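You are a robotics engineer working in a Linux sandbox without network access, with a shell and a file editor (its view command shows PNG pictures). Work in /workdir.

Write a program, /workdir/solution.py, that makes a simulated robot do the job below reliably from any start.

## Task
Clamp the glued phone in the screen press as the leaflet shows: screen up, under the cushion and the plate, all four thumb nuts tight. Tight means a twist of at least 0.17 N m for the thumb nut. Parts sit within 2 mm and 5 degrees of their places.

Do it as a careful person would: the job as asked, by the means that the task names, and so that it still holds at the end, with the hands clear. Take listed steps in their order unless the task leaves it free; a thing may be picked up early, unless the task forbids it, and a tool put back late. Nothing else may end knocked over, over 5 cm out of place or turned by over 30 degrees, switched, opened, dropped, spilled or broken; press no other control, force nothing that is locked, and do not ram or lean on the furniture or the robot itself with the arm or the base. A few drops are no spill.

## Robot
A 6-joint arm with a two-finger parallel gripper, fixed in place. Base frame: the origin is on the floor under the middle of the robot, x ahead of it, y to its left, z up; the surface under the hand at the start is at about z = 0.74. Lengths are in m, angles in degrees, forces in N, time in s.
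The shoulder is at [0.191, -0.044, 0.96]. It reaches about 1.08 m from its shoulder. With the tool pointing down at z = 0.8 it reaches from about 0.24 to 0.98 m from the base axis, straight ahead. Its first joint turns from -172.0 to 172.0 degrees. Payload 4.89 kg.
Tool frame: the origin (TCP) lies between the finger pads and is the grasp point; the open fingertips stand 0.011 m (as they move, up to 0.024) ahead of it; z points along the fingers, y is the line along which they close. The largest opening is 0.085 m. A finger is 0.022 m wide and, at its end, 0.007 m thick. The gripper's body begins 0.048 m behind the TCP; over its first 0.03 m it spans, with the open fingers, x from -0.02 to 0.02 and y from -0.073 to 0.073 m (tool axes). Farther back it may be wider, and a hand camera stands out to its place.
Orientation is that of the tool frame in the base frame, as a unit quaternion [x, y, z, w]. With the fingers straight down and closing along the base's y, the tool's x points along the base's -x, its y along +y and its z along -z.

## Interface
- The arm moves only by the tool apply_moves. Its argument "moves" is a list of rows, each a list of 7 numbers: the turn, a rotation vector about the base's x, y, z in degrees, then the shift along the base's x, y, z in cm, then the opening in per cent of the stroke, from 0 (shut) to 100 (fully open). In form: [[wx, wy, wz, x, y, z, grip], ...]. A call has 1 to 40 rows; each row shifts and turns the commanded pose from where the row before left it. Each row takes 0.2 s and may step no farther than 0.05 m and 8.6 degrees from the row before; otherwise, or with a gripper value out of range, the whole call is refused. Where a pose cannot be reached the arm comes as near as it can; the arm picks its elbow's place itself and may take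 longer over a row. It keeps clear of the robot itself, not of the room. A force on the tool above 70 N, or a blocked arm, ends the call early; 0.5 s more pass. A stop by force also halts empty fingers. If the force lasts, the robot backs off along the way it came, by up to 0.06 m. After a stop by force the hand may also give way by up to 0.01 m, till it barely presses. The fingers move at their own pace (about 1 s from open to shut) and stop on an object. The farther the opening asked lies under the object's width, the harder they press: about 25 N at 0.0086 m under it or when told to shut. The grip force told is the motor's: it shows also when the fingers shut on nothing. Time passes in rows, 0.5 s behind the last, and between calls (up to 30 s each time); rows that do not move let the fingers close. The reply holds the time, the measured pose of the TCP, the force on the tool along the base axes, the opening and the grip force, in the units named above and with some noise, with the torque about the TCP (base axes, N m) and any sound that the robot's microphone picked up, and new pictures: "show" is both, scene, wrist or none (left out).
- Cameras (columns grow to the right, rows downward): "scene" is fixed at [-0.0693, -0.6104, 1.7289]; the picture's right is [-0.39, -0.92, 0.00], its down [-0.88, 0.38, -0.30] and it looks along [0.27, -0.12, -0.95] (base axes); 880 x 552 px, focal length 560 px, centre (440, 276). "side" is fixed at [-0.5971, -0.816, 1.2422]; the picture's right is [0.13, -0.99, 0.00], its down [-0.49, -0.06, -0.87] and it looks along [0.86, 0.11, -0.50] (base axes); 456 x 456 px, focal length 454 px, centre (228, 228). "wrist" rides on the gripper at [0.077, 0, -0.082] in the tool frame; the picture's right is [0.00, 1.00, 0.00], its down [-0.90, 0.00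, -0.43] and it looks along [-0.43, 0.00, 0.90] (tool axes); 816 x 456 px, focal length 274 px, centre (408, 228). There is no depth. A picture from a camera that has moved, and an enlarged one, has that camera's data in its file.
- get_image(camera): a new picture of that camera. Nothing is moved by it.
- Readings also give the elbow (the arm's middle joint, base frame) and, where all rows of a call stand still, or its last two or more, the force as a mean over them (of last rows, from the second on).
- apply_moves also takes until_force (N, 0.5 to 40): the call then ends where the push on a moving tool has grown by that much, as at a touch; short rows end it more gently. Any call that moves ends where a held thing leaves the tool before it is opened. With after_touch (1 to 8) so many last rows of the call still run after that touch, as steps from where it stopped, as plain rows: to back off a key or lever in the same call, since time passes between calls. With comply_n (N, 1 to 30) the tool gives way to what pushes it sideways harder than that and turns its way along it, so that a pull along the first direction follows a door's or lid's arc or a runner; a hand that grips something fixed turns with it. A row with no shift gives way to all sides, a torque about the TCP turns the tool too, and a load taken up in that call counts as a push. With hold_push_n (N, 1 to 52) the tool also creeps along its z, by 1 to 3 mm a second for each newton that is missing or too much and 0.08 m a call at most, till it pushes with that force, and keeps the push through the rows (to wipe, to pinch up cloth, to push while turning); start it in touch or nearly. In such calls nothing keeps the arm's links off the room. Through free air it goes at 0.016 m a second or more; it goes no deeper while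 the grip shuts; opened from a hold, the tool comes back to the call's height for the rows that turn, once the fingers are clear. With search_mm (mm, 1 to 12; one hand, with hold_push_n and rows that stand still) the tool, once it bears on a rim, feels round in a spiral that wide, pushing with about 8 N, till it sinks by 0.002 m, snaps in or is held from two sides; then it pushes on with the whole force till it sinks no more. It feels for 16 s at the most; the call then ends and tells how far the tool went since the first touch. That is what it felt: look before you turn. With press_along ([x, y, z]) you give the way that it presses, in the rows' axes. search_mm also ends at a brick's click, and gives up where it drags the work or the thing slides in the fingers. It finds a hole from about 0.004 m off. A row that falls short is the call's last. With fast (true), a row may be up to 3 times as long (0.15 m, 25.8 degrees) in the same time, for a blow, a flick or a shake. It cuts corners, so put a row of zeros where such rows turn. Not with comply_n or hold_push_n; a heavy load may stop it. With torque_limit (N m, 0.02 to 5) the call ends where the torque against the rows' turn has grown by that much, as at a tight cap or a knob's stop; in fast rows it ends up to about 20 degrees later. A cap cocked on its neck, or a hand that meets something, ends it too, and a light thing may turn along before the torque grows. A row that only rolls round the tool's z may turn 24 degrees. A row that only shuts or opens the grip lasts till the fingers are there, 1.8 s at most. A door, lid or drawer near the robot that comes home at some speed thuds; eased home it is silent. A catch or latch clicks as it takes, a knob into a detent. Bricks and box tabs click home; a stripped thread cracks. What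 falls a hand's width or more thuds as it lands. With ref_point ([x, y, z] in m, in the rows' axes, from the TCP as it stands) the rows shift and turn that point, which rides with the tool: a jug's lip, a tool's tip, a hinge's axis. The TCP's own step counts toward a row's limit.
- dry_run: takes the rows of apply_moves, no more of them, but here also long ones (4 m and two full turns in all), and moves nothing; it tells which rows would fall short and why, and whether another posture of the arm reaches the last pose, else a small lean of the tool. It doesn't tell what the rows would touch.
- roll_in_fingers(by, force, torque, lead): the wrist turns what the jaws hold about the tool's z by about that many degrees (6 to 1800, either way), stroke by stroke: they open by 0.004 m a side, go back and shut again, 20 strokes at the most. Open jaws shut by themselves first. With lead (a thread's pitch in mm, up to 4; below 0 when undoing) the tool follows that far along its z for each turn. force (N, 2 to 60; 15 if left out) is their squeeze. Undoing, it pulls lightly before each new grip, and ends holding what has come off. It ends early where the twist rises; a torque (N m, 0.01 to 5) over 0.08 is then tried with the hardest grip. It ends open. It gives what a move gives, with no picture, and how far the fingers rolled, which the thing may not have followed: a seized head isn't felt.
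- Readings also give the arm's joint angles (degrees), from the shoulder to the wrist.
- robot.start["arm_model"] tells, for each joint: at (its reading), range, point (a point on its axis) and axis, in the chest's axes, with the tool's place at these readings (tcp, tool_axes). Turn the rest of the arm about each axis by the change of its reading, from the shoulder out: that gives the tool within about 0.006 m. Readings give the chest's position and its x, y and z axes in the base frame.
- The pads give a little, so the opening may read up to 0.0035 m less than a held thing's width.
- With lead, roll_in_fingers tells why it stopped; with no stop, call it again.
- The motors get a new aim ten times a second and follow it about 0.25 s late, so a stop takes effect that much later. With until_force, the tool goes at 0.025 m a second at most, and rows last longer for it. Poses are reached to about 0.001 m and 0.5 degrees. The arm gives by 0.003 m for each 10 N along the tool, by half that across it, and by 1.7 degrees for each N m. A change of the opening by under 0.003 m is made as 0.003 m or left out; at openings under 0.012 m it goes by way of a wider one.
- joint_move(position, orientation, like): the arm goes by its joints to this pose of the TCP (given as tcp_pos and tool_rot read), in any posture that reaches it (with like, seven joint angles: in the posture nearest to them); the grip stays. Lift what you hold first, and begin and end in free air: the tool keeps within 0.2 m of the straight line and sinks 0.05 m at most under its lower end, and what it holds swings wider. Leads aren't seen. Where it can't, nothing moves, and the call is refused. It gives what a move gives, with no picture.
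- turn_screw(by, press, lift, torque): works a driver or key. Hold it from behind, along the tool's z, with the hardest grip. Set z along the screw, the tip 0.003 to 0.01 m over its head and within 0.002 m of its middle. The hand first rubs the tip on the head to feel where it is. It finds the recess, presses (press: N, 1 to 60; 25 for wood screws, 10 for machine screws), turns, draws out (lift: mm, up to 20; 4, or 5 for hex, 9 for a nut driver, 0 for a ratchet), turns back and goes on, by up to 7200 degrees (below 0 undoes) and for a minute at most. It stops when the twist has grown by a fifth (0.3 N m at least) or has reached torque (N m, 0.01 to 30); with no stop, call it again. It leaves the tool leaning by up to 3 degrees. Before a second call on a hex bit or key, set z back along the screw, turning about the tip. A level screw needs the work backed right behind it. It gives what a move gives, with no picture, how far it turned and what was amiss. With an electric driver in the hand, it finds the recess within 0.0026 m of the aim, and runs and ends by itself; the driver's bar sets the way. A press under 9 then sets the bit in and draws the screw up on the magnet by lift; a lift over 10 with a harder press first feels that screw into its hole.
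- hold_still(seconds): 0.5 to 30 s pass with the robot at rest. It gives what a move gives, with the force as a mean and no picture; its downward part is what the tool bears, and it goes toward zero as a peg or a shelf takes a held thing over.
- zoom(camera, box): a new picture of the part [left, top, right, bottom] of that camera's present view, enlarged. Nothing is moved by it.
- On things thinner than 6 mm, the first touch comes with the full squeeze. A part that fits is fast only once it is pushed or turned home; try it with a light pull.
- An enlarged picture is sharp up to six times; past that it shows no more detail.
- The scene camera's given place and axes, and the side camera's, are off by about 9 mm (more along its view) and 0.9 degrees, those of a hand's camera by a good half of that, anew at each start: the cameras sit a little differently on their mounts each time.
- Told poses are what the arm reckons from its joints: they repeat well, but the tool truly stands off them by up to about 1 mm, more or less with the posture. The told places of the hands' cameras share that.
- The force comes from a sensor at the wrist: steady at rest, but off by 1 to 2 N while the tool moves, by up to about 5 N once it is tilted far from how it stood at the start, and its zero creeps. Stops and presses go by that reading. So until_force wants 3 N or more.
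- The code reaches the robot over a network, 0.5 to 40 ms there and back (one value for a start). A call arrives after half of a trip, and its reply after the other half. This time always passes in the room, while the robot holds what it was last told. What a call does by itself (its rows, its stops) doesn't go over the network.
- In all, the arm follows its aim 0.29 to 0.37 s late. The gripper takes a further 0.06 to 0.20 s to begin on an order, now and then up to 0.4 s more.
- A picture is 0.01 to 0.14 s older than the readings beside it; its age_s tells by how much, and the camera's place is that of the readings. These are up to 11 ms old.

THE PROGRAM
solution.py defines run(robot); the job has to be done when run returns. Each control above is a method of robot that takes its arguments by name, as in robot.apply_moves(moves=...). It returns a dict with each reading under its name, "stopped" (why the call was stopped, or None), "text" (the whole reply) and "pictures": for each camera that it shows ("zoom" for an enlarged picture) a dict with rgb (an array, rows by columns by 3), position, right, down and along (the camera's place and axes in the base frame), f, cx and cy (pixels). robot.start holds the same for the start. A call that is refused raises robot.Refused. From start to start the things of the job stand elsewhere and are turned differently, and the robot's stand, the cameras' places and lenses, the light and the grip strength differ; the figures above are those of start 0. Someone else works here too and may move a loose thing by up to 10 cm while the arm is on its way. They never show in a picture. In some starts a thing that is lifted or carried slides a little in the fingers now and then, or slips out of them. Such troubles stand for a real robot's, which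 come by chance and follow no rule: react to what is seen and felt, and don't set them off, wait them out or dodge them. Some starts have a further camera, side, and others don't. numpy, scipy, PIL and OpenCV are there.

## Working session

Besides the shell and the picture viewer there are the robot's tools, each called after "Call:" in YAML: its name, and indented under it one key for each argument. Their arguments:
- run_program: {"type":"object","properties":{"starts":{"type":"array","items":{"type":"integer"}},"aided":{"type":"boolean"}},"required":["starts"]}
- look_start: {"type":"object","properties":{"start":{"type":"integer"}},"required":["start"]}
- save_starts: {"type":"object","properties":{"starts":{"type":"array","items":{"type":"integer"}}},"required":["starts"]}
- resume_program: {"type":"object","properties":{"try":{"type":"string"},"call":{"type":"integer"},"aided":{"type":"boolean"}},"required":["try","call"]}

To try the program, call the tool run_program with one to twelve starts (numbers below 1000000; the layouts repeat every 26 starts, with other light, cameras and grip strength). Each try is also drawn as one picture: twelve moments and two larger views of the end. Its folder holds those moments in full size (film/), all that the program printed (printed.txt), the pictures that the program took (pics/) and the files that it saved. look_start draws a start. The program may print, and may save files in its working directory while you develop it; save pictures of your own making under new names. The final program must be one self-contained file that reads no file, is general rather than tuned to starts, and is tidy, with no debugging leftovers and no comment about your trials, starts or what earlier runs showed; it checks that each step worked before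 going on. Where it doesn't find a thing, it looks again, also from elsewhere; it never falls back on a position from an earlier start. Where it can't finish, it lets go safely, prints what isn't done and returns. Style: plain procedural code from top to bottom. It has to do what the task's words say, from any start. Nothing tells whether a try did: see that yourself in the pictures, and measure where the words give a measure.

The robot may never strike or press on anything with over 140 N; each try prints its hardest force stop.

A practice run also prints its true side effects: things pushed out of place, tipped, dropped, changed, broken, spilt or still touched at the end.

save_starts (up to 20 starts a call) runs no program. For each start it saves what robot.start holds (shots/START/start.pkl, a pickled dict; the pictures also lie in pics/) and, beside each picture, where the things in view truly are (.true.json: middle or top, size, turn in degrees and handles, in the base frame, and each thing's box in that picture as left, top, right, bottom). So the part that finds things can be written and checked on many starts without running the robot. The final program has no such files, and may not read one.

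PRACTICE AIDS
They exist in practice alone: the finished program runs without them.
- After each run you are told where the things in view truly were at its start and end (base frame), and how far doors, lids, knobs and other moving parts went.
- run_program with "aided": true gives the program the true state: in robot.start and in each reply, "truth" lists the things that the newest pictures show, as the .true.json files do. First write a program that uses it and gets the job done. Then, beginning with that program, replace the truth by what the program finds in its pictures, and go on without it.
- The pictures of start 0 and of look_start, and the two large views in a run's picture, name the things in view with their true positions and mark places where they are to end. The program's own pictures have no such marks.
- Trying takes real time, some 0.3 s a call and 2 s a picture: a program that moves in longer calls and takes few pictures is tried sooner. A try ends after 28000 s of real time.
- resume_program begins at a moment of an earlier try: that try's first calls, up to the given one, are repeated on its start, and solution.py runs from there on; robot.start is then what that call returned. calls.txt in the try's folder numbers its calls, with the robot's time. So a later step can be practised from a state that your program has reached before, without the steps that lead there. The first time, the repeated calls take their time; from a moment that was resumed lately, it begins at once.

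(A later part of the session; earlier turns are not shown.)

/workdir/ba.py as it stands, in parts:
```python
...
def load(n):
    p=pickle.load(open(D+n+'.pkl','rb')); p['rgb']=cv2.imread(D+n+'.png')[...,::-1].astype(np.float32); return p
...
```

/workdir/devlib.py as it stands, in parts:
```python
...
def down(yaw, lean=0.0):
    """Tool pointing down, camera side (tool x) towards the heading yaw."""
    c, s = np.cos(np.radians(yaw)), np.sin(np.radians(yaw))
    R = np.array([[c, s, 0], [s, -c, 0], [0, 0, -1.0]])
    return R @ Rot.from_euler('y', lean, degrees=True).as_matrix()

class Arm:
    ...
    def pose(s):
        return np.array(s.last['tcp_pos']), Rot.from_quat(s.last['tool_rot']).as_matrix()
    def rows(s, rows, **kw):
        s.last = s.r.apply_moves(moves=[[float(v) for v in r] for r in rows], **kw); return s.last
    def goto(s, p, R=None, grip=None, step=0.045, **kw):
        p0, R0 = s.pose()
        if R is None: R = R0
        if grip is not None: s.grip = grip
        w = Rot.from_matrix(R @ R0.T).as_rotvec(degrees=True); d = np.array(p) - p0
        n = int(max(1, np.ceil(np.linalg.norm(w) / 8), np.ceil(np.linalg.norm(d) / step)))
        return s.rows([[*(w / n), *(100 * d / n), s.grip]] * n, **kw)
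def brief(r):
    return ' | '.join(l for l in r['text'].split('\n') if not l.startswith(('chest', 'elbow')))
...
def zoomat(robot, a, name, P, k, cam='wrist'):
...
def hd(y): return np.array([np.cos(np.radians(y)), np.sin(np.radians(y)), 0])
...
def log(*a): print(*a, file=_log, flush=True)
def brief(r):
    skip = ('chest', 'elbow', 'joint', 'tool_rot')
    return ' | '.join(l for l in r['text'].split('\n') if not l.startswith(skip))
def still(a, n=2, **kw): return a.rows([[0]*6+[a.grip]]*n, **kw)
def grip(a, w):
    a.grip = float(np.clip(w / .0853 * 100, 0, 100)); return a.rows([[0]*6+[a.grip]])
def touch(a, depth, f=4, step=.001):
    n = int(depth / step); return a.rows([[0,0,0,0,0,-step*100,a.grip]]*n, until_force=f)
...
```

```bash
cd /workdir; for d in $(ls -d runs/* | tail -2); do echo $d; grep -v -E "^(chest|elbow|tool_rot)" $d/log.txt | sed 's/contact_force/F/; s/gripper_//g' | cut -c1-420; done
```

```text
runs/006_start1
[74.2, -91.8, 0.0, 81.0, -10.5, 90.3, 74.2]
refused it found no way there; nothing moved
press cushion time_s: 4.9 | tcp_pos: [-0.106, -0.4241, 1.0555] | F: [-1.1, 1.0, 0.7] | mean force: [-0.93, 0.8, 0.6] | torque: [-0.15, -0.14, 0.01] | width: 0.0 | force: 23.4 [85.0, -95.1, 0.0, 78.3, -16.9, 91.3, 109.0]
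time_s: 9.8 | tcp_pos: [-0.1076, -0.4273, 1.054] | F: [-1.0, 0.8, 0.6] | torque: [-0.1, -0.13, 0.0] | width: 0.0 | force: 23.7
time_s: 10.7 | tcp_pos: [-0.1083, -0.4257, 1.055] | F: [-0.7, 0.4, 0.6] | torque: [-0.04, -0.08, 0.0] | width: 0.0 | force: 23.9 | out of reach, approached as far as the arm can: row 1 (row 1: joint 2 at its end (1 is at the shoulder); short by 0.003 m and 0.0 degrees) [0.095, -0.94, 0.744] -154.0 [([0.095, -0.94, 0.744], -154.0, 0)]
[([0.095, -0.94, 0.744], -154.0, 0)]
glued phone time_s: 17.8 | tcp_pos: [-0.0746, -0.686, 0.9142] | F: [-0.2, 0.3, 0.9] | mean force: [-0.21, 0.2, 0.95] | torque: [-0.03, 0.01, 0.0] | width: 0.0 | force: 24.1 [87.1, -89.1, 0.0, 29.2, -66.4, 98.2, 153.8]
time_s: 22.4 | tcp_pos: [-0.0745, -0.6863, 0.8941] | F: [-1.0, 0.2, 0.5] | torque: [-0.01, -0.12, 0.04] | width: 0.0 | force: 23.4
time_s: 23.9 | tcp_pos: [-0.0722, -0.6724, 0.8892] | F: [-0.4, 0.1, 0.3] | torque: [-0.01, -0.05, 0.02] | width: 0.0 | force: 23.7 | out of reach, approached as far as the arm can: row 4 (row 4: joint 2 at its end (1 is at the shoulder); short by 0.005 m and 0.0 degrees) [-0.06, -0.835, 0.745] -102.0 [([-0.06, -0.835, 0.745], -102.0, 0)]
[([-0.06, -0.835, 0.745], -102.0, 0)]
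press plate time_s: 29.5 | tcp_pos: [-0.0247, -0.6387, 0.9535] | F: [-0.6, 0.2, 0.7] | mean force: [-0.81, -0.06, 0.76] | torque: [-0.01, -0.07, 0.01] | width: 0.0 | force: 23.4 [90.9, -95.2, 0.0, 51.8, -53.8, 99.4, 175.4]
time_s: 31.1 | tcp_pos: [-0.0254, -0.64, 0.9511] | F: [-1.5, -0.1, -0.1] | torque: [-0.01, -0.21, 0.05] | width: 0.0 | force: 23.8 | out of reach, approached as far as the arm can: row 5 (row 5: joint 2, 6 at its end (1 is at the shoulder); short by 0.003 m and 0.0 degrees)
time_s: 32.0 | tcp_pos: [-0.0259, -0.6396, 0.9511] | F: [-1.3, -0.5, 0.9] | torque: [0.09, -0.16, 0.05] | width: 0.0 | force: 24.0 | out of reach, approached as far as the arm can: row 1 (row 1: joint 2, 6 at its end (1 is at the shoulder); short by 0.003 m and 0.0 degrees) [0.221, -0.475, 0.756] 173.0 [([0.221, -0.475, 0.756], 173.0, 0)]
[([0.221, -0.475, 0.756], 173.0, 0)]
time_s: 38.3 | tcp_pos: [-0.0117, -0.6341, 1.0033] | F: [-1.1, -0.1, 0.2] | mean force: [-1.09, -0.1, 0.24] | torque: [0.01, -0.14, 0.03] | width: 0.0 | force: 26.2
time_s: 39.8 | tcp_pos: [-0.0132, -0.6145, 1.0033] | F: [-1.0, -0.5, 0.3] | torque: [0.08, -0.15, 0.03] | width: 0.0 | force: 25.5 [([0.111, -0.688, 0.767], 65.0, 0)]
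time_s: 41.3 | tcp_pos: [-0.0153, -0.5942, 1.0033] | F: [-0.7, 0.2, 0.8] | torque: [0.0, -0.09, 0.02] | width: 0.0 | force: 26.1 [([0.111, -0.688, 0.767], 65.0, 0)]
time_s: 42.8 | tcp_pos: [-0.0166, -0.574, 1.0028] | F: [-0.1, -0.3, 0.9] | torque: [0.08, -0.01, 0.02] | width: 0.0 | force: 25.5 [([0.111, -0.688, 0.767], 65.0, 0)]
time_s: 43.9 | tcp_pos: [-0.0175, -0.5703, 1.0051] | F: [-1.1, -0.3, 0.8] | torque: [0.06, -0.14, 0.04] | width: 0.0 | force: 26.0 | out of reach, approached as far as the arm can: row 2 (row 2: joint 2, 6 at its end (1 is at the shoulder); short by 0.006 m and 0.0 degrees) [([0.111, -0.688, 0.767], 65.0, 0)]
runs/006_start21
[-28.5, 3.4, 0.0, 100.3, 103.7, 90.0, -28.5]
press cushion time_s: 8.1 | tcp_pos: [0.5222, -0.4937, 0.7829] | F: [0.6, -1.3, 0.4] | mean force: [0.57, -1.17, 0.44] | torque: [0.19, 0.1, 0.06] | width: 0.0 | force: 29.0 [-58.2, 38.3, 0.0, 109.8, 173.0, 90.2, 90.2]
time_s: 11.4 | tcp_pos: [0.5222, -0.4937, 0.7722] | F: [0.8, -1.4, 1.1] | torque: [0.17, 0.09, 0.05] | width: 0.0 | force: 29.3 | stopped in row 14: the force on the tool changed by as much as was asked; the commanded pose now lies on the row's line, as far along as the tool got
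time_s: 14.5 | tcp_pos: [0.4821, -0.4504, 0.7721] | F: [1.9, -4.5, 5.6] | torque: [0.11, 0.02, 0.03] | width: 0.0 | force: 28.5 [0.527, -0.503, 0.744] -31.0 [([0.495, -0.468, 0.744], -31.0, 0)]
[([0.495, -0.468, 0.744], -31.0, 0)]
glued phone time_s: 21.2 | tcp_pos: [0.7858, -0.5848, 0.7842] | F: [1.1, -0.9, 0.1] | mean force: [1.03, -1.0, 0.22] | torque: [0.12, 0.19, 0.01] | width: 0.0 | force: 28.3 [-47.1, 64.3, 0.0, 53.4, 142.6, 90.0, 89.8]
time_s: 24.7 | tcp_pos: [0.786, -0.585, 0.7731] | F: [0.9, -2.0, 1.5] | torque: [0.19, 0.06, 0.08] | width: 0.0 | force: 28.6 | stopped in row 15: the force on the tool changed by as much as was asked; the commanded pose now lies on the row's line, as far along as the tool got
time_s: 27.8 | tcp_pos: [0.7397, -0.5487, 0.7724] | F: [1.9, -2.1, 6.5] | torque: [0.18, 0.2, 0.04] | width: 0.0 | force: 28.5 [0.793, -0.592, 0.745] -101.0 [([0.749, -0.558, 0.745], -100.0, 0)]
[([0.749, -0.558, 0.745], -100.0, 0)]
press plate time_s: 34.0 | tcp_pos: [0.7509, -0.3193, 0.8062] | F: [0.7, -1.0, 0.3] | mean force: [0.77, -1.16, 0.41] | torque: [0.15, 0.11, 0.07] | width: 0.0 | force: 28.6 [-35.0, 43.0, 0.0, 94.1, 162.0, 89.9, 90.1]
time_s: 37.6 | tcp_pos: [0.7512, -0.3194, 0.7953] | F: [0.9, -1.1, 0.9] | torque: [0.15, 0.14, 0.07] | width: 0.0 | force: 29.0 | stopped in row 15: the force on the tool changed by as much as was asked; the commanded pose now lies on the row's line, as far along as the tool got
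time_s: 40.6 | tcp_pos: [0.6975, -0.2938, 0.7952] | F: [3.2, -1.8, 4.5] | torque: [0.15, 0.13, 0.08] | width: 0.0 | force: 28.2 [0.759, -0.325, 0.756] -168.0 [([0.706, -0.3, 0.756], -166.0, 0)]
[([0.706, -0.3, 0.756], -166.0, 0)]
time_s: 48.1 | tcp_pos: [0.5824, -0.6597, 0.8025] | F: [-1.5, -1.0, -0.2] | mean force: [-0.79, -0.43, -0.23] | torque: [-0.1, -0.09, -0.01] | width: 0.0055 | force: 36.3
time_s: 49.6 | tcp_pos: [0.5721, -0.6467, 0.8025] | F: [2.3, -11.0, -0.2] | torque: [-0.13, 0.08, 0.02] | width: 0.0055 | force: 36.3 [([0.57, -0.732, 0.767], 56.0, 0)]
time_s: 51.1 | tcp_pos: [0.5607, -0.6303, 0.8025] | F: [1.9, -10.4, -0.5] | torque: [-0.09, -0.01, 0.03] | width: 0.0055 | force: 36.4 [([0.565, -0.715, 0.767], 61.0, 0)]
time_s: 52.5 | tcp_pos: [0.55, -0.614, 0.8022] | F: [2.9, -10.5, -0.1] | torque: [-0.18, -0.02, 0.0] | width: 0.0055 | force: 37.2 [([0.559, -0.699, 0.767], 65.0, 0)]
time_s: 54.0 | tcp_pos: [0.5383, -0.5975, 0.8026] | F: [2.9, -10.4, -0.2] | torque: [-0.16, -0.08, 0.02] | width: 0.0055 | force: 36.3 [([0.553, -0.682, 0.767], 68.0, 0)]
```

```bash
cd /workdir
python3 -c "
import pickle,numpy as np
s=pickle.load(open('shots/0/start.pkl','rb'));p=s['pictures']['scene']
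def bp(u,v,z):
    d=p['along']+p['right']*(u-p['cx'])/p['f']+p['down']*(v-p['cy'])/p['f']; return p['position']+d*(z-p['position'][2])/d[2]
a,b,c,d=bp(447,1,1.005),bp(709,87,1.005),bp(416,163,.74),bp(627,236,.74)
print(a,b,c,d,np.linalg.norm(a-b),np.linalg.norm(c-d),a-c,b-d)
n=np.array([-.7071,.7071,0]); m=np.array([.349,-1.002,0]); print([(x-m)@n for x in (a,b,c,d)])
"; grep -l leaflet shots/*/pics/*.true.json | wc -l; python3 - <<'E'
import cv2,numpy as np
ims=[cv2.imread(f'/workdir/shots/{i}/pics/000_side.png') for i in (1,10,11,19,14,8)]
cv2.imwrite('/workdir/v/a.jpg',np.vstack([np.hstack(ims[:3]),np.hstack(ims[3:])]))
E
```

```text
[ 0.55748609 -0.89203307  1.005     ] [ 0.25294935 -1.19237626  1.005     ] [ 0.44789962 -0.78112885  0.74      ] [ 0.14742171 -1.08888882  0.74      ] 0.42772498158522027 0.430119955652697 [ 0.10958647 -0.11090422  0.265     ] [ 0.10552764 -0.10348743  0.265     ]
[np.float64(-0.06966290280359203), np.float64(-0.06669763464470196), np.float64(0.08624606845296451), np.float64(0.08109692199144597)]
6
```

View /workdir/v/a.jpg

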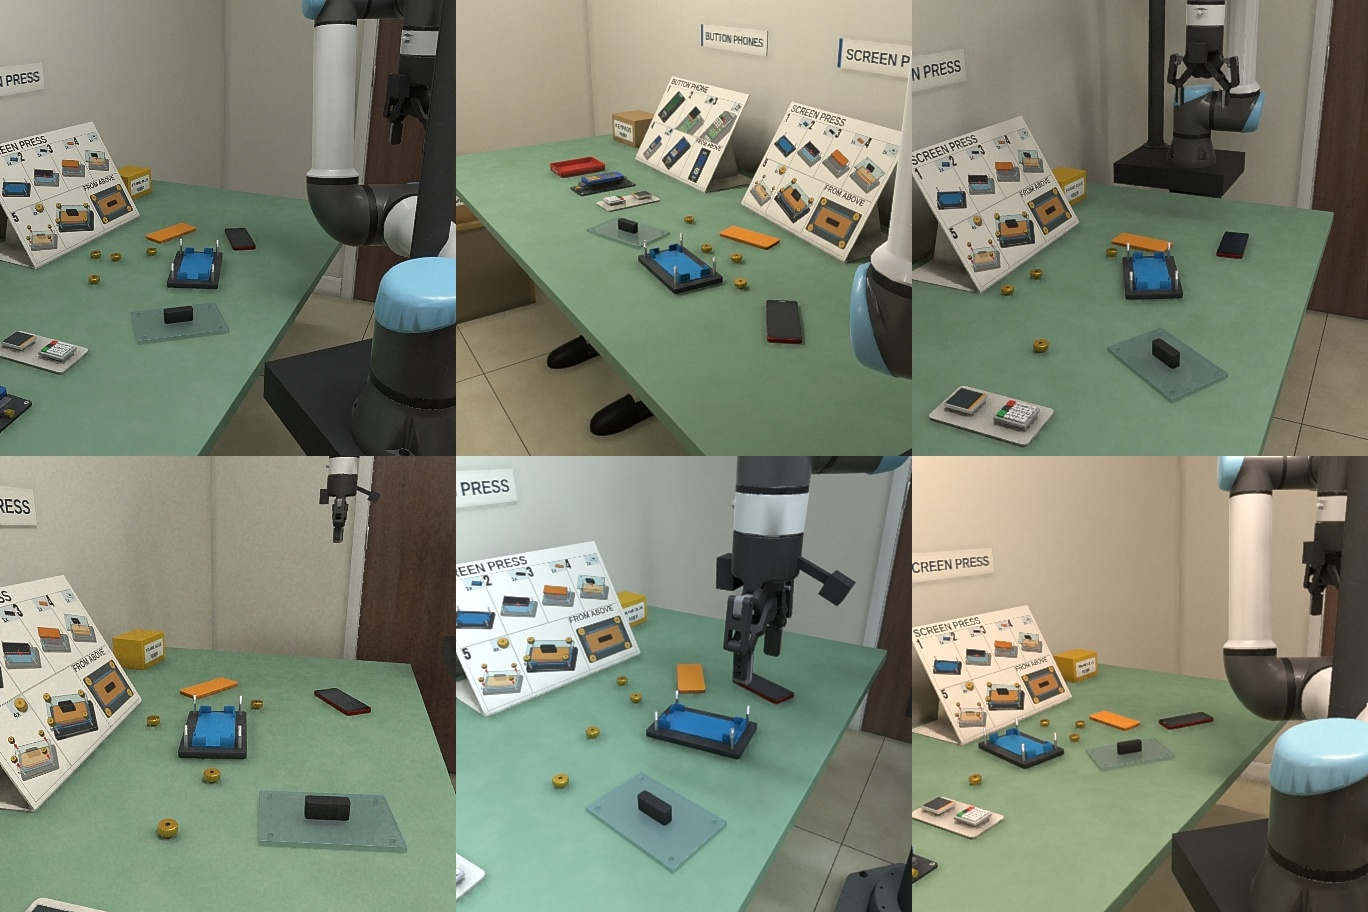

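```bash
cd /workdir; cat > cs.py <<'E'
import pickle,json,numpy as np,cv2
def feats(rgb):
    l=np.log(cv2.GaussianBlur(rgb.astype(np.float32),(0,0),.8)+12)
    a,b,L=l[...,0]-l[...,1],l[...,2]-l[...,1],l[...,1]
    g=(a+b<-.2)&(a<-.05)&(b<-.02)&(L>np.log(50))
    return a-np.median(a[g]),b-np.median(b[g]),L-np.median(L[g]),(np.median(a[g]),np.median(b[g]),np.exp(np.median(L[g])),g.mean())
def proj(pic,P):
    d=np.atleast_2d(P)-pic['position']; z=d@pic['along']
    return np.stack([pic['cx']+pic['f']*(d@pic['right'])/z,pic['cy']+pic['f']*(d@pic['down'])/z],-1)
S={}
for i in range(40):
  s=pickle.load(open(f'shots/{i}/start.pkl','rb'))
  for cam in ('scene',):
    p=s['pictures'][cam]; a,b,L,t=feats(p['rgb']); S.setdefault('table',[]).append(t[:3])
    for th in json.load(open(f'shots/{i}/pics/000_{cam}.true.json'))['things']:
        x0,y0,x1,y1=th['box']; c=np.array([(x0+x1)/2,(y0+y1)/2]); m=np.array(th['centre']); y=np.radians(th['yaw']); ex=np.array([np.cos(y),np.sin(y),0]); ey=np.array([-np.sin(y),np.cos(y),0])
        offs={'press base':[('pad',0*ex),('slab',ey*.046+[0,0,-.012])],'glued phone':[('phone',0*ex)],'press cushion':[('cush',0*ex)],'press plate':[('handle',0*ex+[0,0,.012]),('plate',ex*.06+[0,0,-.008])],'thumb nut':[('nut',ex*.007+[0,0,.007])]}.get(th['name'],[])
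        for n,o in offs:
            u,v=(c+proj(p,m+o)[0]-proj(p,m)[0]).astype(int)
            if 0<=v<a.shape[0] and 0<=u<a.shape[1]: S.setdefault(n,[]).append([a[v,u],b[v,u],L[v,u]])
np.set_printoptions(precision=2,suppress=True)
for k,v in S.items(): print(k,len(v),*[np.percentile(v,q,axis=0) for q in (0,10,50,90,100)])
E
python3 cs.py
```

```text
Traceback (most recent call last):
  File "/workdir/cs.py", line 16, in <module>
    x0,y0,x1,y1=th['box']; c=np.array([(x0+x1)/2,(y0+y1)/2]); m=np.array(th['centre']); y=np.radians(th['yaw']); ex=np.array([np.cos(y),np.sin(y),0]); ey=np.array([-np.sin(y),np.cos(y),0])
                ~~^^^^^^^
KeyError: 'box'
```

```bash
cd /workdir; sed -i "s/        x0,y0,x1,y1=th\['box'\]/        if 'box' not in th: continue\n        x0,y0,x1,y1=th['box']/" cs.py; python3 cs.py
```

```text
table 40 [ -0.27  -0.26 113.49] [ -0.25  -0.22 131.93] [ -0.21  -0.17 148.81] [ -0.15  -0.13 169.55] [ -0.12  -0.12 179.69]
pad 40 [-0.59  0.47 -0.28] [-0.57  0.48 -0.16] [-0.54  0.5  -0.07] [-0.52  0.51 -0.03] [-0.49  0.52 -0.  ]
slab 40 [ 0.01  0.17 -0.72] [ 0.14  0.17 -0.69] [ 0.18  0.18 -0.6 ] [ 0.19  0.21 -0.48] [ 0.2   0.32 -0.43]
phone 40 [ 0.07  0.19 -1.28] [ 0.09  0.21 -1.21] [ 0.11  0.25 -1.11] [ 0.15  0.28 -0.89] [ 0.16  0.29 -0.83]
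cush 40 [ 0.61 -0.73 -0.25] [ 0.63 -0.72 -0.14] [ 0.64 -0.7  -0.07] [ 0.66 -0.68 -0.03] [ 0.67 -0.68  0.03]
handle 40 [ 0.02  0.12 -1.11] [ 0.18  0.16 -0.9 ] [ 0.2   0.18 -0.66] [ 0.21  0.19 -0.53] [0.22 0.21 0.  ]
plate 40 [ 0.    0.02 -0.64] [ 0.01  0.11 -0.12] [ 0.02  0.11 -0.04] [0.04 0.12 0.02] [0.19 0.13 0.07]
nut 160 [ 0.21 -0.66 -0.11] [ 0.36 -0.63  0.01] [ 0.39 -0.59  0.14] [ 0.41 -0.53  0.29] [ 0.43 -0.39  0.49]
```

```bash
cd /workdir; sed -n 52,66p runs/005_start6/calls.txt; cat > e5.py <<'E'
def j7(a): return a.last['joint angles'][6]
def turn(a, deg, lead=0, **kw):
    n = int(np.ceil(abs(deg) / 23.5))
    return a.rows([[0, 0, -deg / n, 0, 0, -lead * deg / 3600 / n, a.grip]] * n, **kw)
def state(robot):
    z = robot.get_image(camera='scene')
    return [(t['name'][6:], t['centre'], t['yaw'], t['tilt']) for t in z['truth'] if t['name'] in ('thumb nut', 'press plate', 'press base', 'press cushion') and t['centre'][2] > .76]
def run(robot):
    a = Arm(robot); a.grip = 45
    B = np.array([.4353, -.475, .74]); by = -42.2 + 180
    SS = [B + hd(by) * .0724 * i + hd(by + 90) * .0442 * j for i, j in ((1, 1), (-1, -1), (1, -1), (-1, 1))]
    for S, c in zip(SS, ([.5921, -.5236], [.6532, -.4372], [.6972, -.3152], [.6882, -.2622])):
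        a.goto(a.pose()[0] * [1, 1, 0] + [0, 0, .86])
        a.goto([*c, .86], down(by), grip=45); a.goto([*c, .775]); a.goto([*c, .7675]); still(a)
        grip(a, 0)
        a.goto([*c, .85]); a.goto([*S[:2], .85]); turn(a, -160 - j7(a)); a.goto([*S[:2], .826]); still(a); a.goto([*S[:2], .825])
        r = touch(a, .015); log('touch', brief(r))
        r = a.rows([[0]*6+[a.grip]]*4, hold_push_n=8, search_mm=3); log('search', brief(r))
        log(state(robot))
        for k in range(5):
            r = turn(a, 160 - j7(a), 1, torque_limit=.1); log('turn', brief(r), j7(a))
            grip(a, .034); turn(a, -160 - j7(a)); r = grip(a, .02); log('   grip', brief(r))
        grip(a, .036)
        log(state(robot))
    for torque in (.05, .12, .25, .25):
        for S in SS:
            a.goto(a.pose()[0] * [1, 1, 0] + [0, 0, .84], grip=43); a.goto([*S[:2], .84]); turn(a, -90 - j7(a)); a.goto([*S[:2], .8125]); still(a); a.goto([*S[:2], .8125])
            r = a.last = robot.roll_in_fingers(by=330, force=15, torque=torque, lead=1); log('roll', torque, brief(r), j7(a))
        log(state(robot))
    a.goto(a.pose()[0] + [0, 0, .06]); still(a); zoomat(robot, a, 'end', B + [0, 0, .05], 1.5)
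E
cat devlib.py e5.py > solution.py
```

```text
52 75.7 s zoom
53 81.8 s apply_moves
54 83.1 s apply_moves
55 84.1 s apply_moves
56 85.2 s apply_moves
57 85.2 s zoom
58 86.7 s apply_moves
59 87.7 s apply_moves
60 88.6 s apply_moves
61 89.6 s apply_moves
62 90.9 s apply_moves
63 91.9 s apply_moves
64 93.0 s apply_moves
65 93.0 s zoom
66 94.9 s apply_moves
```

Call:
resume_program:
  try: "005_start6"
  call: 56
  aided: true

```text
start 6: the program ran to its end; ended at 774 s after 267 calls; force stops 0; side effects: none; picture: runs/007_start6/film.png
truly, at the start (base frame, m): press base middle [0.435, -0.476, 0.767], turned -42.0 degrees; glued phone middle [0.449, -0.673, 0.745], turned -150.0 degrees; press cushion middle [0.684, -0.634, 0.744], turned 101.0 degrees; press plate middle [0.546, -0.222, 0.756], turned -44.0 degrees; thumb nut middle [0.653, -0.438, 0.747], turned 128.0 degrees; thumb nut middle [0.592, -0.525, 0.747], turned -71.0 degrees; thumb nut middle [0.697, -0.316, 0.747], turned -144.0 degrees; thumb nut middle [0.688, -0.263, 0.747], turned 121.0 degrees
truly, at the end (base frame, m): press base middle [0.435, -0.475, 0.767], turned -43.0 degrees; glued phone middle [0.435, -0.474, 0.762], turned 137.0 degrees; press cushion middle [0.435, -0.475, 0.771], turned 138.0 degrees; press plate middle [0.436, -0.475, 0.792], turned -43.0 degrees; thumb nut middle [0.518, -0.491, 0.791], turned -112.0 degrees; thumb nut middle [0.352, -0.459, 0.791], turned 27.0 degrees; thumb nut middle [0.412, -0.394, 0.791], turned -26.0 degrees; thumb nut middle [0.458, -0.556, 0.791], turned -143.0 degrees
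```

```bash
cd /workdir; for d in $(ls -d runs/* | tail -1); do echo $d; cat $d/log.txt | sed 's/contact_force/F/; s/gripper_//g; s/time_s: //; s/tcp_pos: //; s/| F: [^|]*| mean force/| F/; s/; the commanded.*//; s/the twist at the wrist rose to the torque asked for/TWIST/' | grep -v "   grip" | cut -c1-330; done
```

```text
runs/007_start6
touch 102.7 | [0.3526, -0.4593, 0.8169] | F: [0.1, -0.5, 0.6] | torque: [0.08, -0.03, 0.01] | width: 0.0244 | force: 30.0 | stopped in row 10: the force on the tool changed by as much as was asked
search 108.4 | [0.3522, -0.4582, 0.8164] | F: [0.17, 0.15, 7.48] | torque: [0.02, -0.04, 0.01] | width: 0.0244 | force: 29.7 | the tool went since the first touch: [-0.0003, 0.0012, -0.0005] | stopped in row 4: it sank and bears again, or is held from two sides
[('base', [0.435, -0.475, 0.767], -43.0, 0), ('cushion', [0.435, -0.475, 0.771], 138.0, 0), ('plate', [0.436, -0.475, 0.792], -43.0, 0), ('nut', [0.352, -0.459, 0.797], 71.0, 0)]
turn 111.9 | [0.3519, -0.4587, 0.8154] | F: [-0.3, 3.7, 0.3] | torque: [-0.02, 0.02, 0.04] | width: 0.0244 | force: 29.7 159.7
turn 122.0 | [0.3522, -0.4587, 0.8143] | F: [-0.8, 0.7, 2.5] | torque: [0.08, -0.02, 0.04] | width: 0.0248 | force: 16.4 159.7
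turn 131.2 | [0.3528, -0.4596, 0.8126] | F: [2.3, -0.1, 0.1] | torque: [0.03, -0.12, 0.02] | width: 0.0248 | force: 17.4 159.9
turn 140.6 | [0.3526, -0.4589, 0.8115] | F: [-0.9, 0.0, 2.8] | torque: [0.08, -0.03, 0.03] | width: 0.024 | force: 14.8 159.5
turn 151.0 | [0.3523, -0.4589, 0.8098] | F: [-0.4, -0.6, 0.4] | torque: [0.03, 0.0, 0.03] | width: 0.0248 | force: 14.1 159.8
[('base', [0.435, -0.475, 0.767], -43.0, 0), ('cushion', [0.435, -0.475, 0.771], 138.0, 0), ('plate', [0.436, -0.475, 0.792], -43.0, 0), ('nut', [0.352, -0.459, 0.793], -86.0, 0)]
touch 177.9 | [0.5178, -0.491, 0.8176] | F: [0.2, -0.1, 0.5] | torque: [0.05, 0.04, 0.02] | width: 0.0244 | force: 29.8 | stopped in row 10: the force on the tool changed by as much as was asked
search 184.2 | [0.5176, -0.491, 0.8172] | F: [-0.62, -0.9, 7.83] | torque: [0.04, -0.01, 0.02] | width: 0.0244 | force: 29.9 | the tool went since the first touch: [-0.0003, 0.0, -0.0004] | stopped in row 4: it sank and bears again, or is held from two sides
[('base', [0.435, -0.475, 0.767], -43.0, 0), ('cushion', [0.435, -0.475, 0.771], 138.0, 0), ('plate', [0.436, -0.475, 0.792], -43.0, 0), ('nut', [0.518, -0.492, 0.797], -90.0, 0), ('nut', [0.352, -0.459, 0.793], -86.0, 0)]
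turn 187.7 | [0.5171, -0.4913, 0.8164] | F: [-0.1, 0.2, -0.3] | torque: [0.02, 0.01, 0.04] | width: 0.0244 | force: 29.7 160.0
turn 197.9 | [0.5172, -0.4912, 0.8146] | F: [0.2, 0.3, -0.3] | torque: [0.02, 0.02, 0.02] | width: 0.0248 | force: 16.9 160.2
turn 207.9 | [0.5172, -0.4913, 0.8135] | F: [-0.5, -0.7, 3.2] | torque: [0.03, -0.01, 0.02] | width: 0.0248 | force: 16.7 160.5
turn 217.7 | [0.5174, -0.4911, 0.8118] | F: [0.2, -0.4, 0.3] | torque: [0.06, -0.02, 0.03] | width: 0.0244 | force: 14.7 160.2
turn 227.5 | [0.5173, -0.4914, 0.811] | F: [-0.3, -0.1, 2.7] | torque: [0.02, 0.02, 0.02] | width: 0.0248 | force: 17.1 160.1
[('base', [0.435, -0.475, 0.767], -43.0, 0), ('cushion', [0.435, -0.475, 0.771], 138.0, 0), ('plate', [0.436, -0.475, 0.792], -43.0, 0), ('nut', [0.518, -0.492, 0.793], 108.0, 0), ('nut', [0.352, -0.459, 0.793], -86.0, 0)]
touch 253.7 | [0.412, -0.394, 0.8204] | F: [-0.3, -1.1, 0.7] | torque: [0.07, -0.06, -0.01] | width: 0.024 | force: 29.7 | stopped in row 6: the force on the tool changed by as much as was asked
search 259.0 | [0.4118, -0.394, 0.82] | F: [-1.07, 0.2, 7.57] | torque: [-0.01, -0.01, 0.01] | width: 0.024 | force: 29.8 | the tool went since the first touch: [-0.0002, 0.0, -0.0004] | stopped in row 4: it sank and bears again, or is held from two sides
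[('base', [0.435, -0.475, 0.767], -43.0, 0), ('cushion', [0.435, -0.475, 0.771], 138.0, 0), ('plate', [0.436, -0.475, 0.792], -43.0, 0), ('nut', [0.518, -0.491, 0.793], 108.0, 0), ('nut', [0.352, -0.459, 0.793], -86.0, 0), ('nut', [0.412, -0.394, 0.797], -8.0, 0)]
turn 262.5 | [0.4122, -0.3938, 0.8189] | F: [3.0, -0.2, 0.1] | torque: [0.05, 0.03, 0.04] | width: 0.024 | force: 29.9 159.9
turn 273.0 | [0.412, -0.3939, 0.8178] | F: [-0.6, 0.2, 2.8] | torque: [0.04, -0.02, 0.02] | width: 0.0248 | force: 17.1 160.0
turn 283.8 | [0.4119, -0.3936, 0.8161] | F: [-0.4, -0.2, 0.2] | torque: [0.04, -0.02, 0.03] | width: 0.0248 | force: 16.9 160.2
turn 293.2 | [0.412, -0.3937, 0.8152] | F: [-0.4, 0.4, 2.9] | torque: [0.02, 0.0, 0.03] | width: 0.024 | force: 14.8 160.1
turn 302.6 | [0.4119, -0.3938, 0.8133] | F: [0.3, -0.6, 0.6] | torque: [0.04, 0.06, 0.04] | width: 0.0248 | force: 17.0 159.7
[('base', [0.435, -0.475, 0.767], -43.0, 0), ('cushion', [0.435, -0.475, 0.771], 138.0, 0), ('plate', [0.436, -0.475, 0.792], -43.0, 0), ('nut', [0.518, -0.491, 0.793], 108.0, 0), ('nut', [0.352, -0.459, 0.793], -86.0, 0), ('nut', [0.412, -0.394, 0.793], -168.0, 0)]
touch 329.7 | [0.4583, -0.5567, 0.8177] | F: [-0.3, -0.5, 0.6] | torque: [0.04, 0.0, 0.01] | width: 0.0244 | force: 29.6 | stopped in row 9: the force on the tool changed by as much as was asked
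search 335.3 | [0.4582, -0.5566, 0.8174] | F: [-1.03, 0.43, 7.73] | torque: [0.07, -0.01, 0.01] | width: 0.024 | force: 29.8 | the tool went since the first touch: [-0.0001, 0.0001, -0.0003] | stopped in row 4: it sank and bears again, or is held from two sides
[('base', [0.435, -0.475, 0.767], -43.0, 0), ('cushion', [0.435, -0.475, 0.771], 138.0, 0), ('plate', [0.436, -0.475, 0.792], -43.0, 0), ('nut', [0.518, -0.491, 0.793], 108.0, 0), ('nut', [0.352, -0.459, 0.793], -86.0, 0), ('nut', [0.412, -0.394, 0.793], -168.0, 0), ('nut', [0.458, -0.556, 0.797], -101.0, 0)]
turn 338.8 | [0.4585, -0.5564, 0.8165] | F: [3.2, -1.0, 0.1] | torque: [0.05, 0.05, 0.03] | width: 0.024 | force: 30.0 159.8
turn 347.9 | [0.4585, -0.5563, 0.8151] | F: [0.0, 0.1, 2.7] | torque: [0.0, -0.01, 0.03] | width: 0.0248 | force: 17.1 160.1
turn 359.2 | [0.4582, -0.5561, 0.8137] | F: [2.6, -0.5, 2.2] | torque: [0.14, -0.05, 0.04] | width: 0.0248 | force: 16.4 160.1
turn 369.6 | [0.4586, -0.5564, 0.812] | F: [2.4, -1.0, 0.5] | torque: [0.06, -0.19, 0.02] | width: 0.024 | force: 14.7 160.1
turn 379.4 | [0.4586, -0.5564, 0.811] | F: [2.5, -0.6, 3.0] | torque: [0.06, -0.02, 0.03] | width: 0.0248 | force: 17.1 159.9
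[('base', [0.435, -0.475, 0.767], -43.0, 0), ('cushion', [0.435, -0.475, 0.771], 138.0, 0), ('plate', [0.436, -0.475, 0.792], -43.0, 0), ('nut', [0.518, -0.491, 0.793], 108.0, 0), ('nut', [0.352, -0.459, 0.793], -86.0, 0), ('nut', [0.412, -0.394, 0.793], -168.0, 0), ('nut', [0.458, -0.556, 0.793], 98.0, 0)]
roll 0.05 416.6 | [0.3527, -0.458, 0.8108] | F: [0.13, -0.61, 0.42] | torque: [0.08, -0.01, 0.0] | width: 0.0364 | force: 0.0 | fingers rolled: 330.0 | strokes: 3 60.4
roll 0.05 444.7 | [0.5174, -0.4917, 0.8123] | F: [0.41, -0.18, 0.23] | torque: [0.03, 0.04, 0.0] | width: 0.0372 | force: 0.0 | fingers rolled: 330.0 | strokes: 3 59.7
roll 0.05 473.0 | [0.4116, -0.3943, 0.8107] | F: [-0.05, -0.2, 0.47] | torque: [0.04, 0.02, 0.0] | width: 0.0372 | force: 0.1 | fingers rolled: 330.0 | strokes: 3 60.3
roll 0.05 500.4 | [0.4581, -0.5563, 0.811] | F: [-0.22, -0.67, 0.36] | torque: [0.09, -0.03, 0.0] | width: 0.0372 | force: 0.0 | fingers rolled: 330.0 | strokes: 3 59.7
[('base', [0.435, -0.475, 0.767], -43.0, 0), ('cushion', [0.435, -0.475, 0.771], 138.0, 0), ('plate', [0.436, -0.475, 0.792], -43.0, 0), ('nut', [0.518, -0.491, 0.792], 138.0, 0), ('nut', [0.352, -0.459, 0.792], -56.0, 0), ('nut', [0.412, -0.394, 0.792], -138.0, 0), ('nut', [0.458, -0.556, 0.792], 128.0, 0)]
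roll 0.12 534.1 | [0.3522, -0.458, 0.8122] | F: [0.34, -1.02, 0.41] | torque: [0.15, 0.08, 0.0] | width: 0.0372 | force: 0.0 | fingers rolled: 259.0 | strokes: 4 | stopped: TWIST 6.7
roll 0.12 560.2 | [0.518, -0.4913, 0.8115] | F: [0.08, -0.59, 0.59] | torque: [0.12, 0.02, 0.0] | width: 0.0376 | force: 0.0 | fingers rolled: 177.0 | strokes: 3 | stopped: TWIST 57.7
roll 0.12 585.0 | [0.4117, -0.3935, 0.8117] | F: [0.02, -0.43, 0.53] | torque: [0.09, 0.0, -0.01] | width: 0.0372 | force: 0.0 | fingers rolled: 185.0 | strokes: 3 | stopped: TWIST 77.6
roll 0.12 618.5 | [0.4584, -0.5563, 0.8118] | F: [0.64, -0.44, 0.62] | torque: [0.07, 0.08, 0.0] | width: 0.0372 | force: 0.1 | fingers rolled: 241.0 | strokes: 4 | stopped: TWIST -13.0
[('base', [0.435, -0.475, 0.767], -43.0, 0), ('cushion', [0.435, -0.475, 0.771], 138.0, 0), ('plate', [0.436, -0.475, 0.792], -43.0, 0), ('nut', [0.518, -0.491, 0.791], -69.0, 0), ('nut', [0.352, -0.459, 0.791], 27.0, 0), ('nut', [0.412, -0.394, 0.791], -6.0, 0), ('nut', [0.458, -0.556, 0.791], -128.0, 0)]
roll 0.25 637.7 | [0.3519, -0.4583, 0.8122] | F: [0.24, -0.15, 0.87] | torque: [0.05, 0.03, 0.01] | width: 0.0376 | force: 0.0 | fingers rolled: 1.0 | strokes: 2 | stopped: TWIST -81.1
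roll 0.25 657.5 | [0.5179, -0.4909, 0.8128] | F: [0.28, -0.44, 0.9] | torque: [0.08, 0.03, 0.01] | width: 0.0376 | force: 0.1 | fingers rolled: 18.0 | strokes: 2 | stopped: TWIST -55.9
roll 0.25 678.1 | [0.4117, -0.3939, 0.8124] | F: [0.1, -0.51, 0.31] | torque: [0.06, 0.01, 0.01] | width: 0.0376 | force: 0.2 | fingers rolled: 30.0 | strokes: 2 | stopped: TWIST -111.8
roll 0.25 697.9 | [0.4598, -0.5561, 0.8134] | F: [0.24, -0.55, 0.38] | torque: [0.05, 0.06, -0.01] | width: 0.0376 | force: 0.0 | fingers rolled: 20.0 | strokes: 2 | stopped: TWIST -60.7
[('base', [0.435, -0.475, 0.767], -43.0, 0), ('cushion', [0.435, -0.475, 0.771], 138.0, 0), ('plate', [0.436, -0.475, 0.792], -43.0, 0), ('nut', [0.518, -0.491, 0.791], -107.0, 0), ('nut', [0.352, -0.459, 0.791], 27.0, 0), ('nut', [0.412, -0.394, 0.791], -25.0, 0), ('nut', [0.458, -0.556, 0.791], -139.0, 0)]
roll 0.25 716.5 | [0.3517, -0.4583, 0.8119] | F: [0.22, -0.71, 0.84] | torque: [0.11, 0.03, 0.01] | width: 0.0376 | force: 0.0 | fingers rolled: 1.0 | strokes: 2 | stopped: TWIST -82.0
roll 0.25 735.4 | [0.5184, -0.4909, 0.8131] | F: [0.3, -0.24, 0.63] | torque: [0.03, 0.06, 0.01] | width: 0.0376 | force: 0.1 | fingers rolled: 1.0 | strokes: 2 | stopped: TWIST -80.1
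roll 0.25 754.0 | [0.4119, -0.3936, 0.8124] | F: [0.34, -0.45, 0.75] | torque: [0.05, 0.07, 0.0] | width: 0.0376 | force: 0.1 | fingers rolled: 8.0 | strokes: 2 | stopped: TWIST -80.3
roll 0.25 772.1 | [0.4584, -0.5558, 0.8131] | F: [0.19, -0.47, 0.67] | torque: [0.08, 0.05, 0.0] | width: 0.0376 | force: 0.0 | fingers rolled: 0.0 | strokes: 2 | stopped: TWIST -86.5
[('base', [0.435, -0.475, 0.767], -43.0, 0), ('cushion', [0.435, -0.475, 0.771], 138.0, 0), ('plate', [0.436, -0.475, 0.792], -43.0, 0), ('nut', [0.518, -0.491, 0.791], -112.0, 0), ('nut', [0.352, -0.459, 0.791], 27.0, 0), ('nut', [0.412, -0.394, 0.791], -26.0, 0), ('nut', [0.458, -0.556, 0.791], -143.0, 0)]
```

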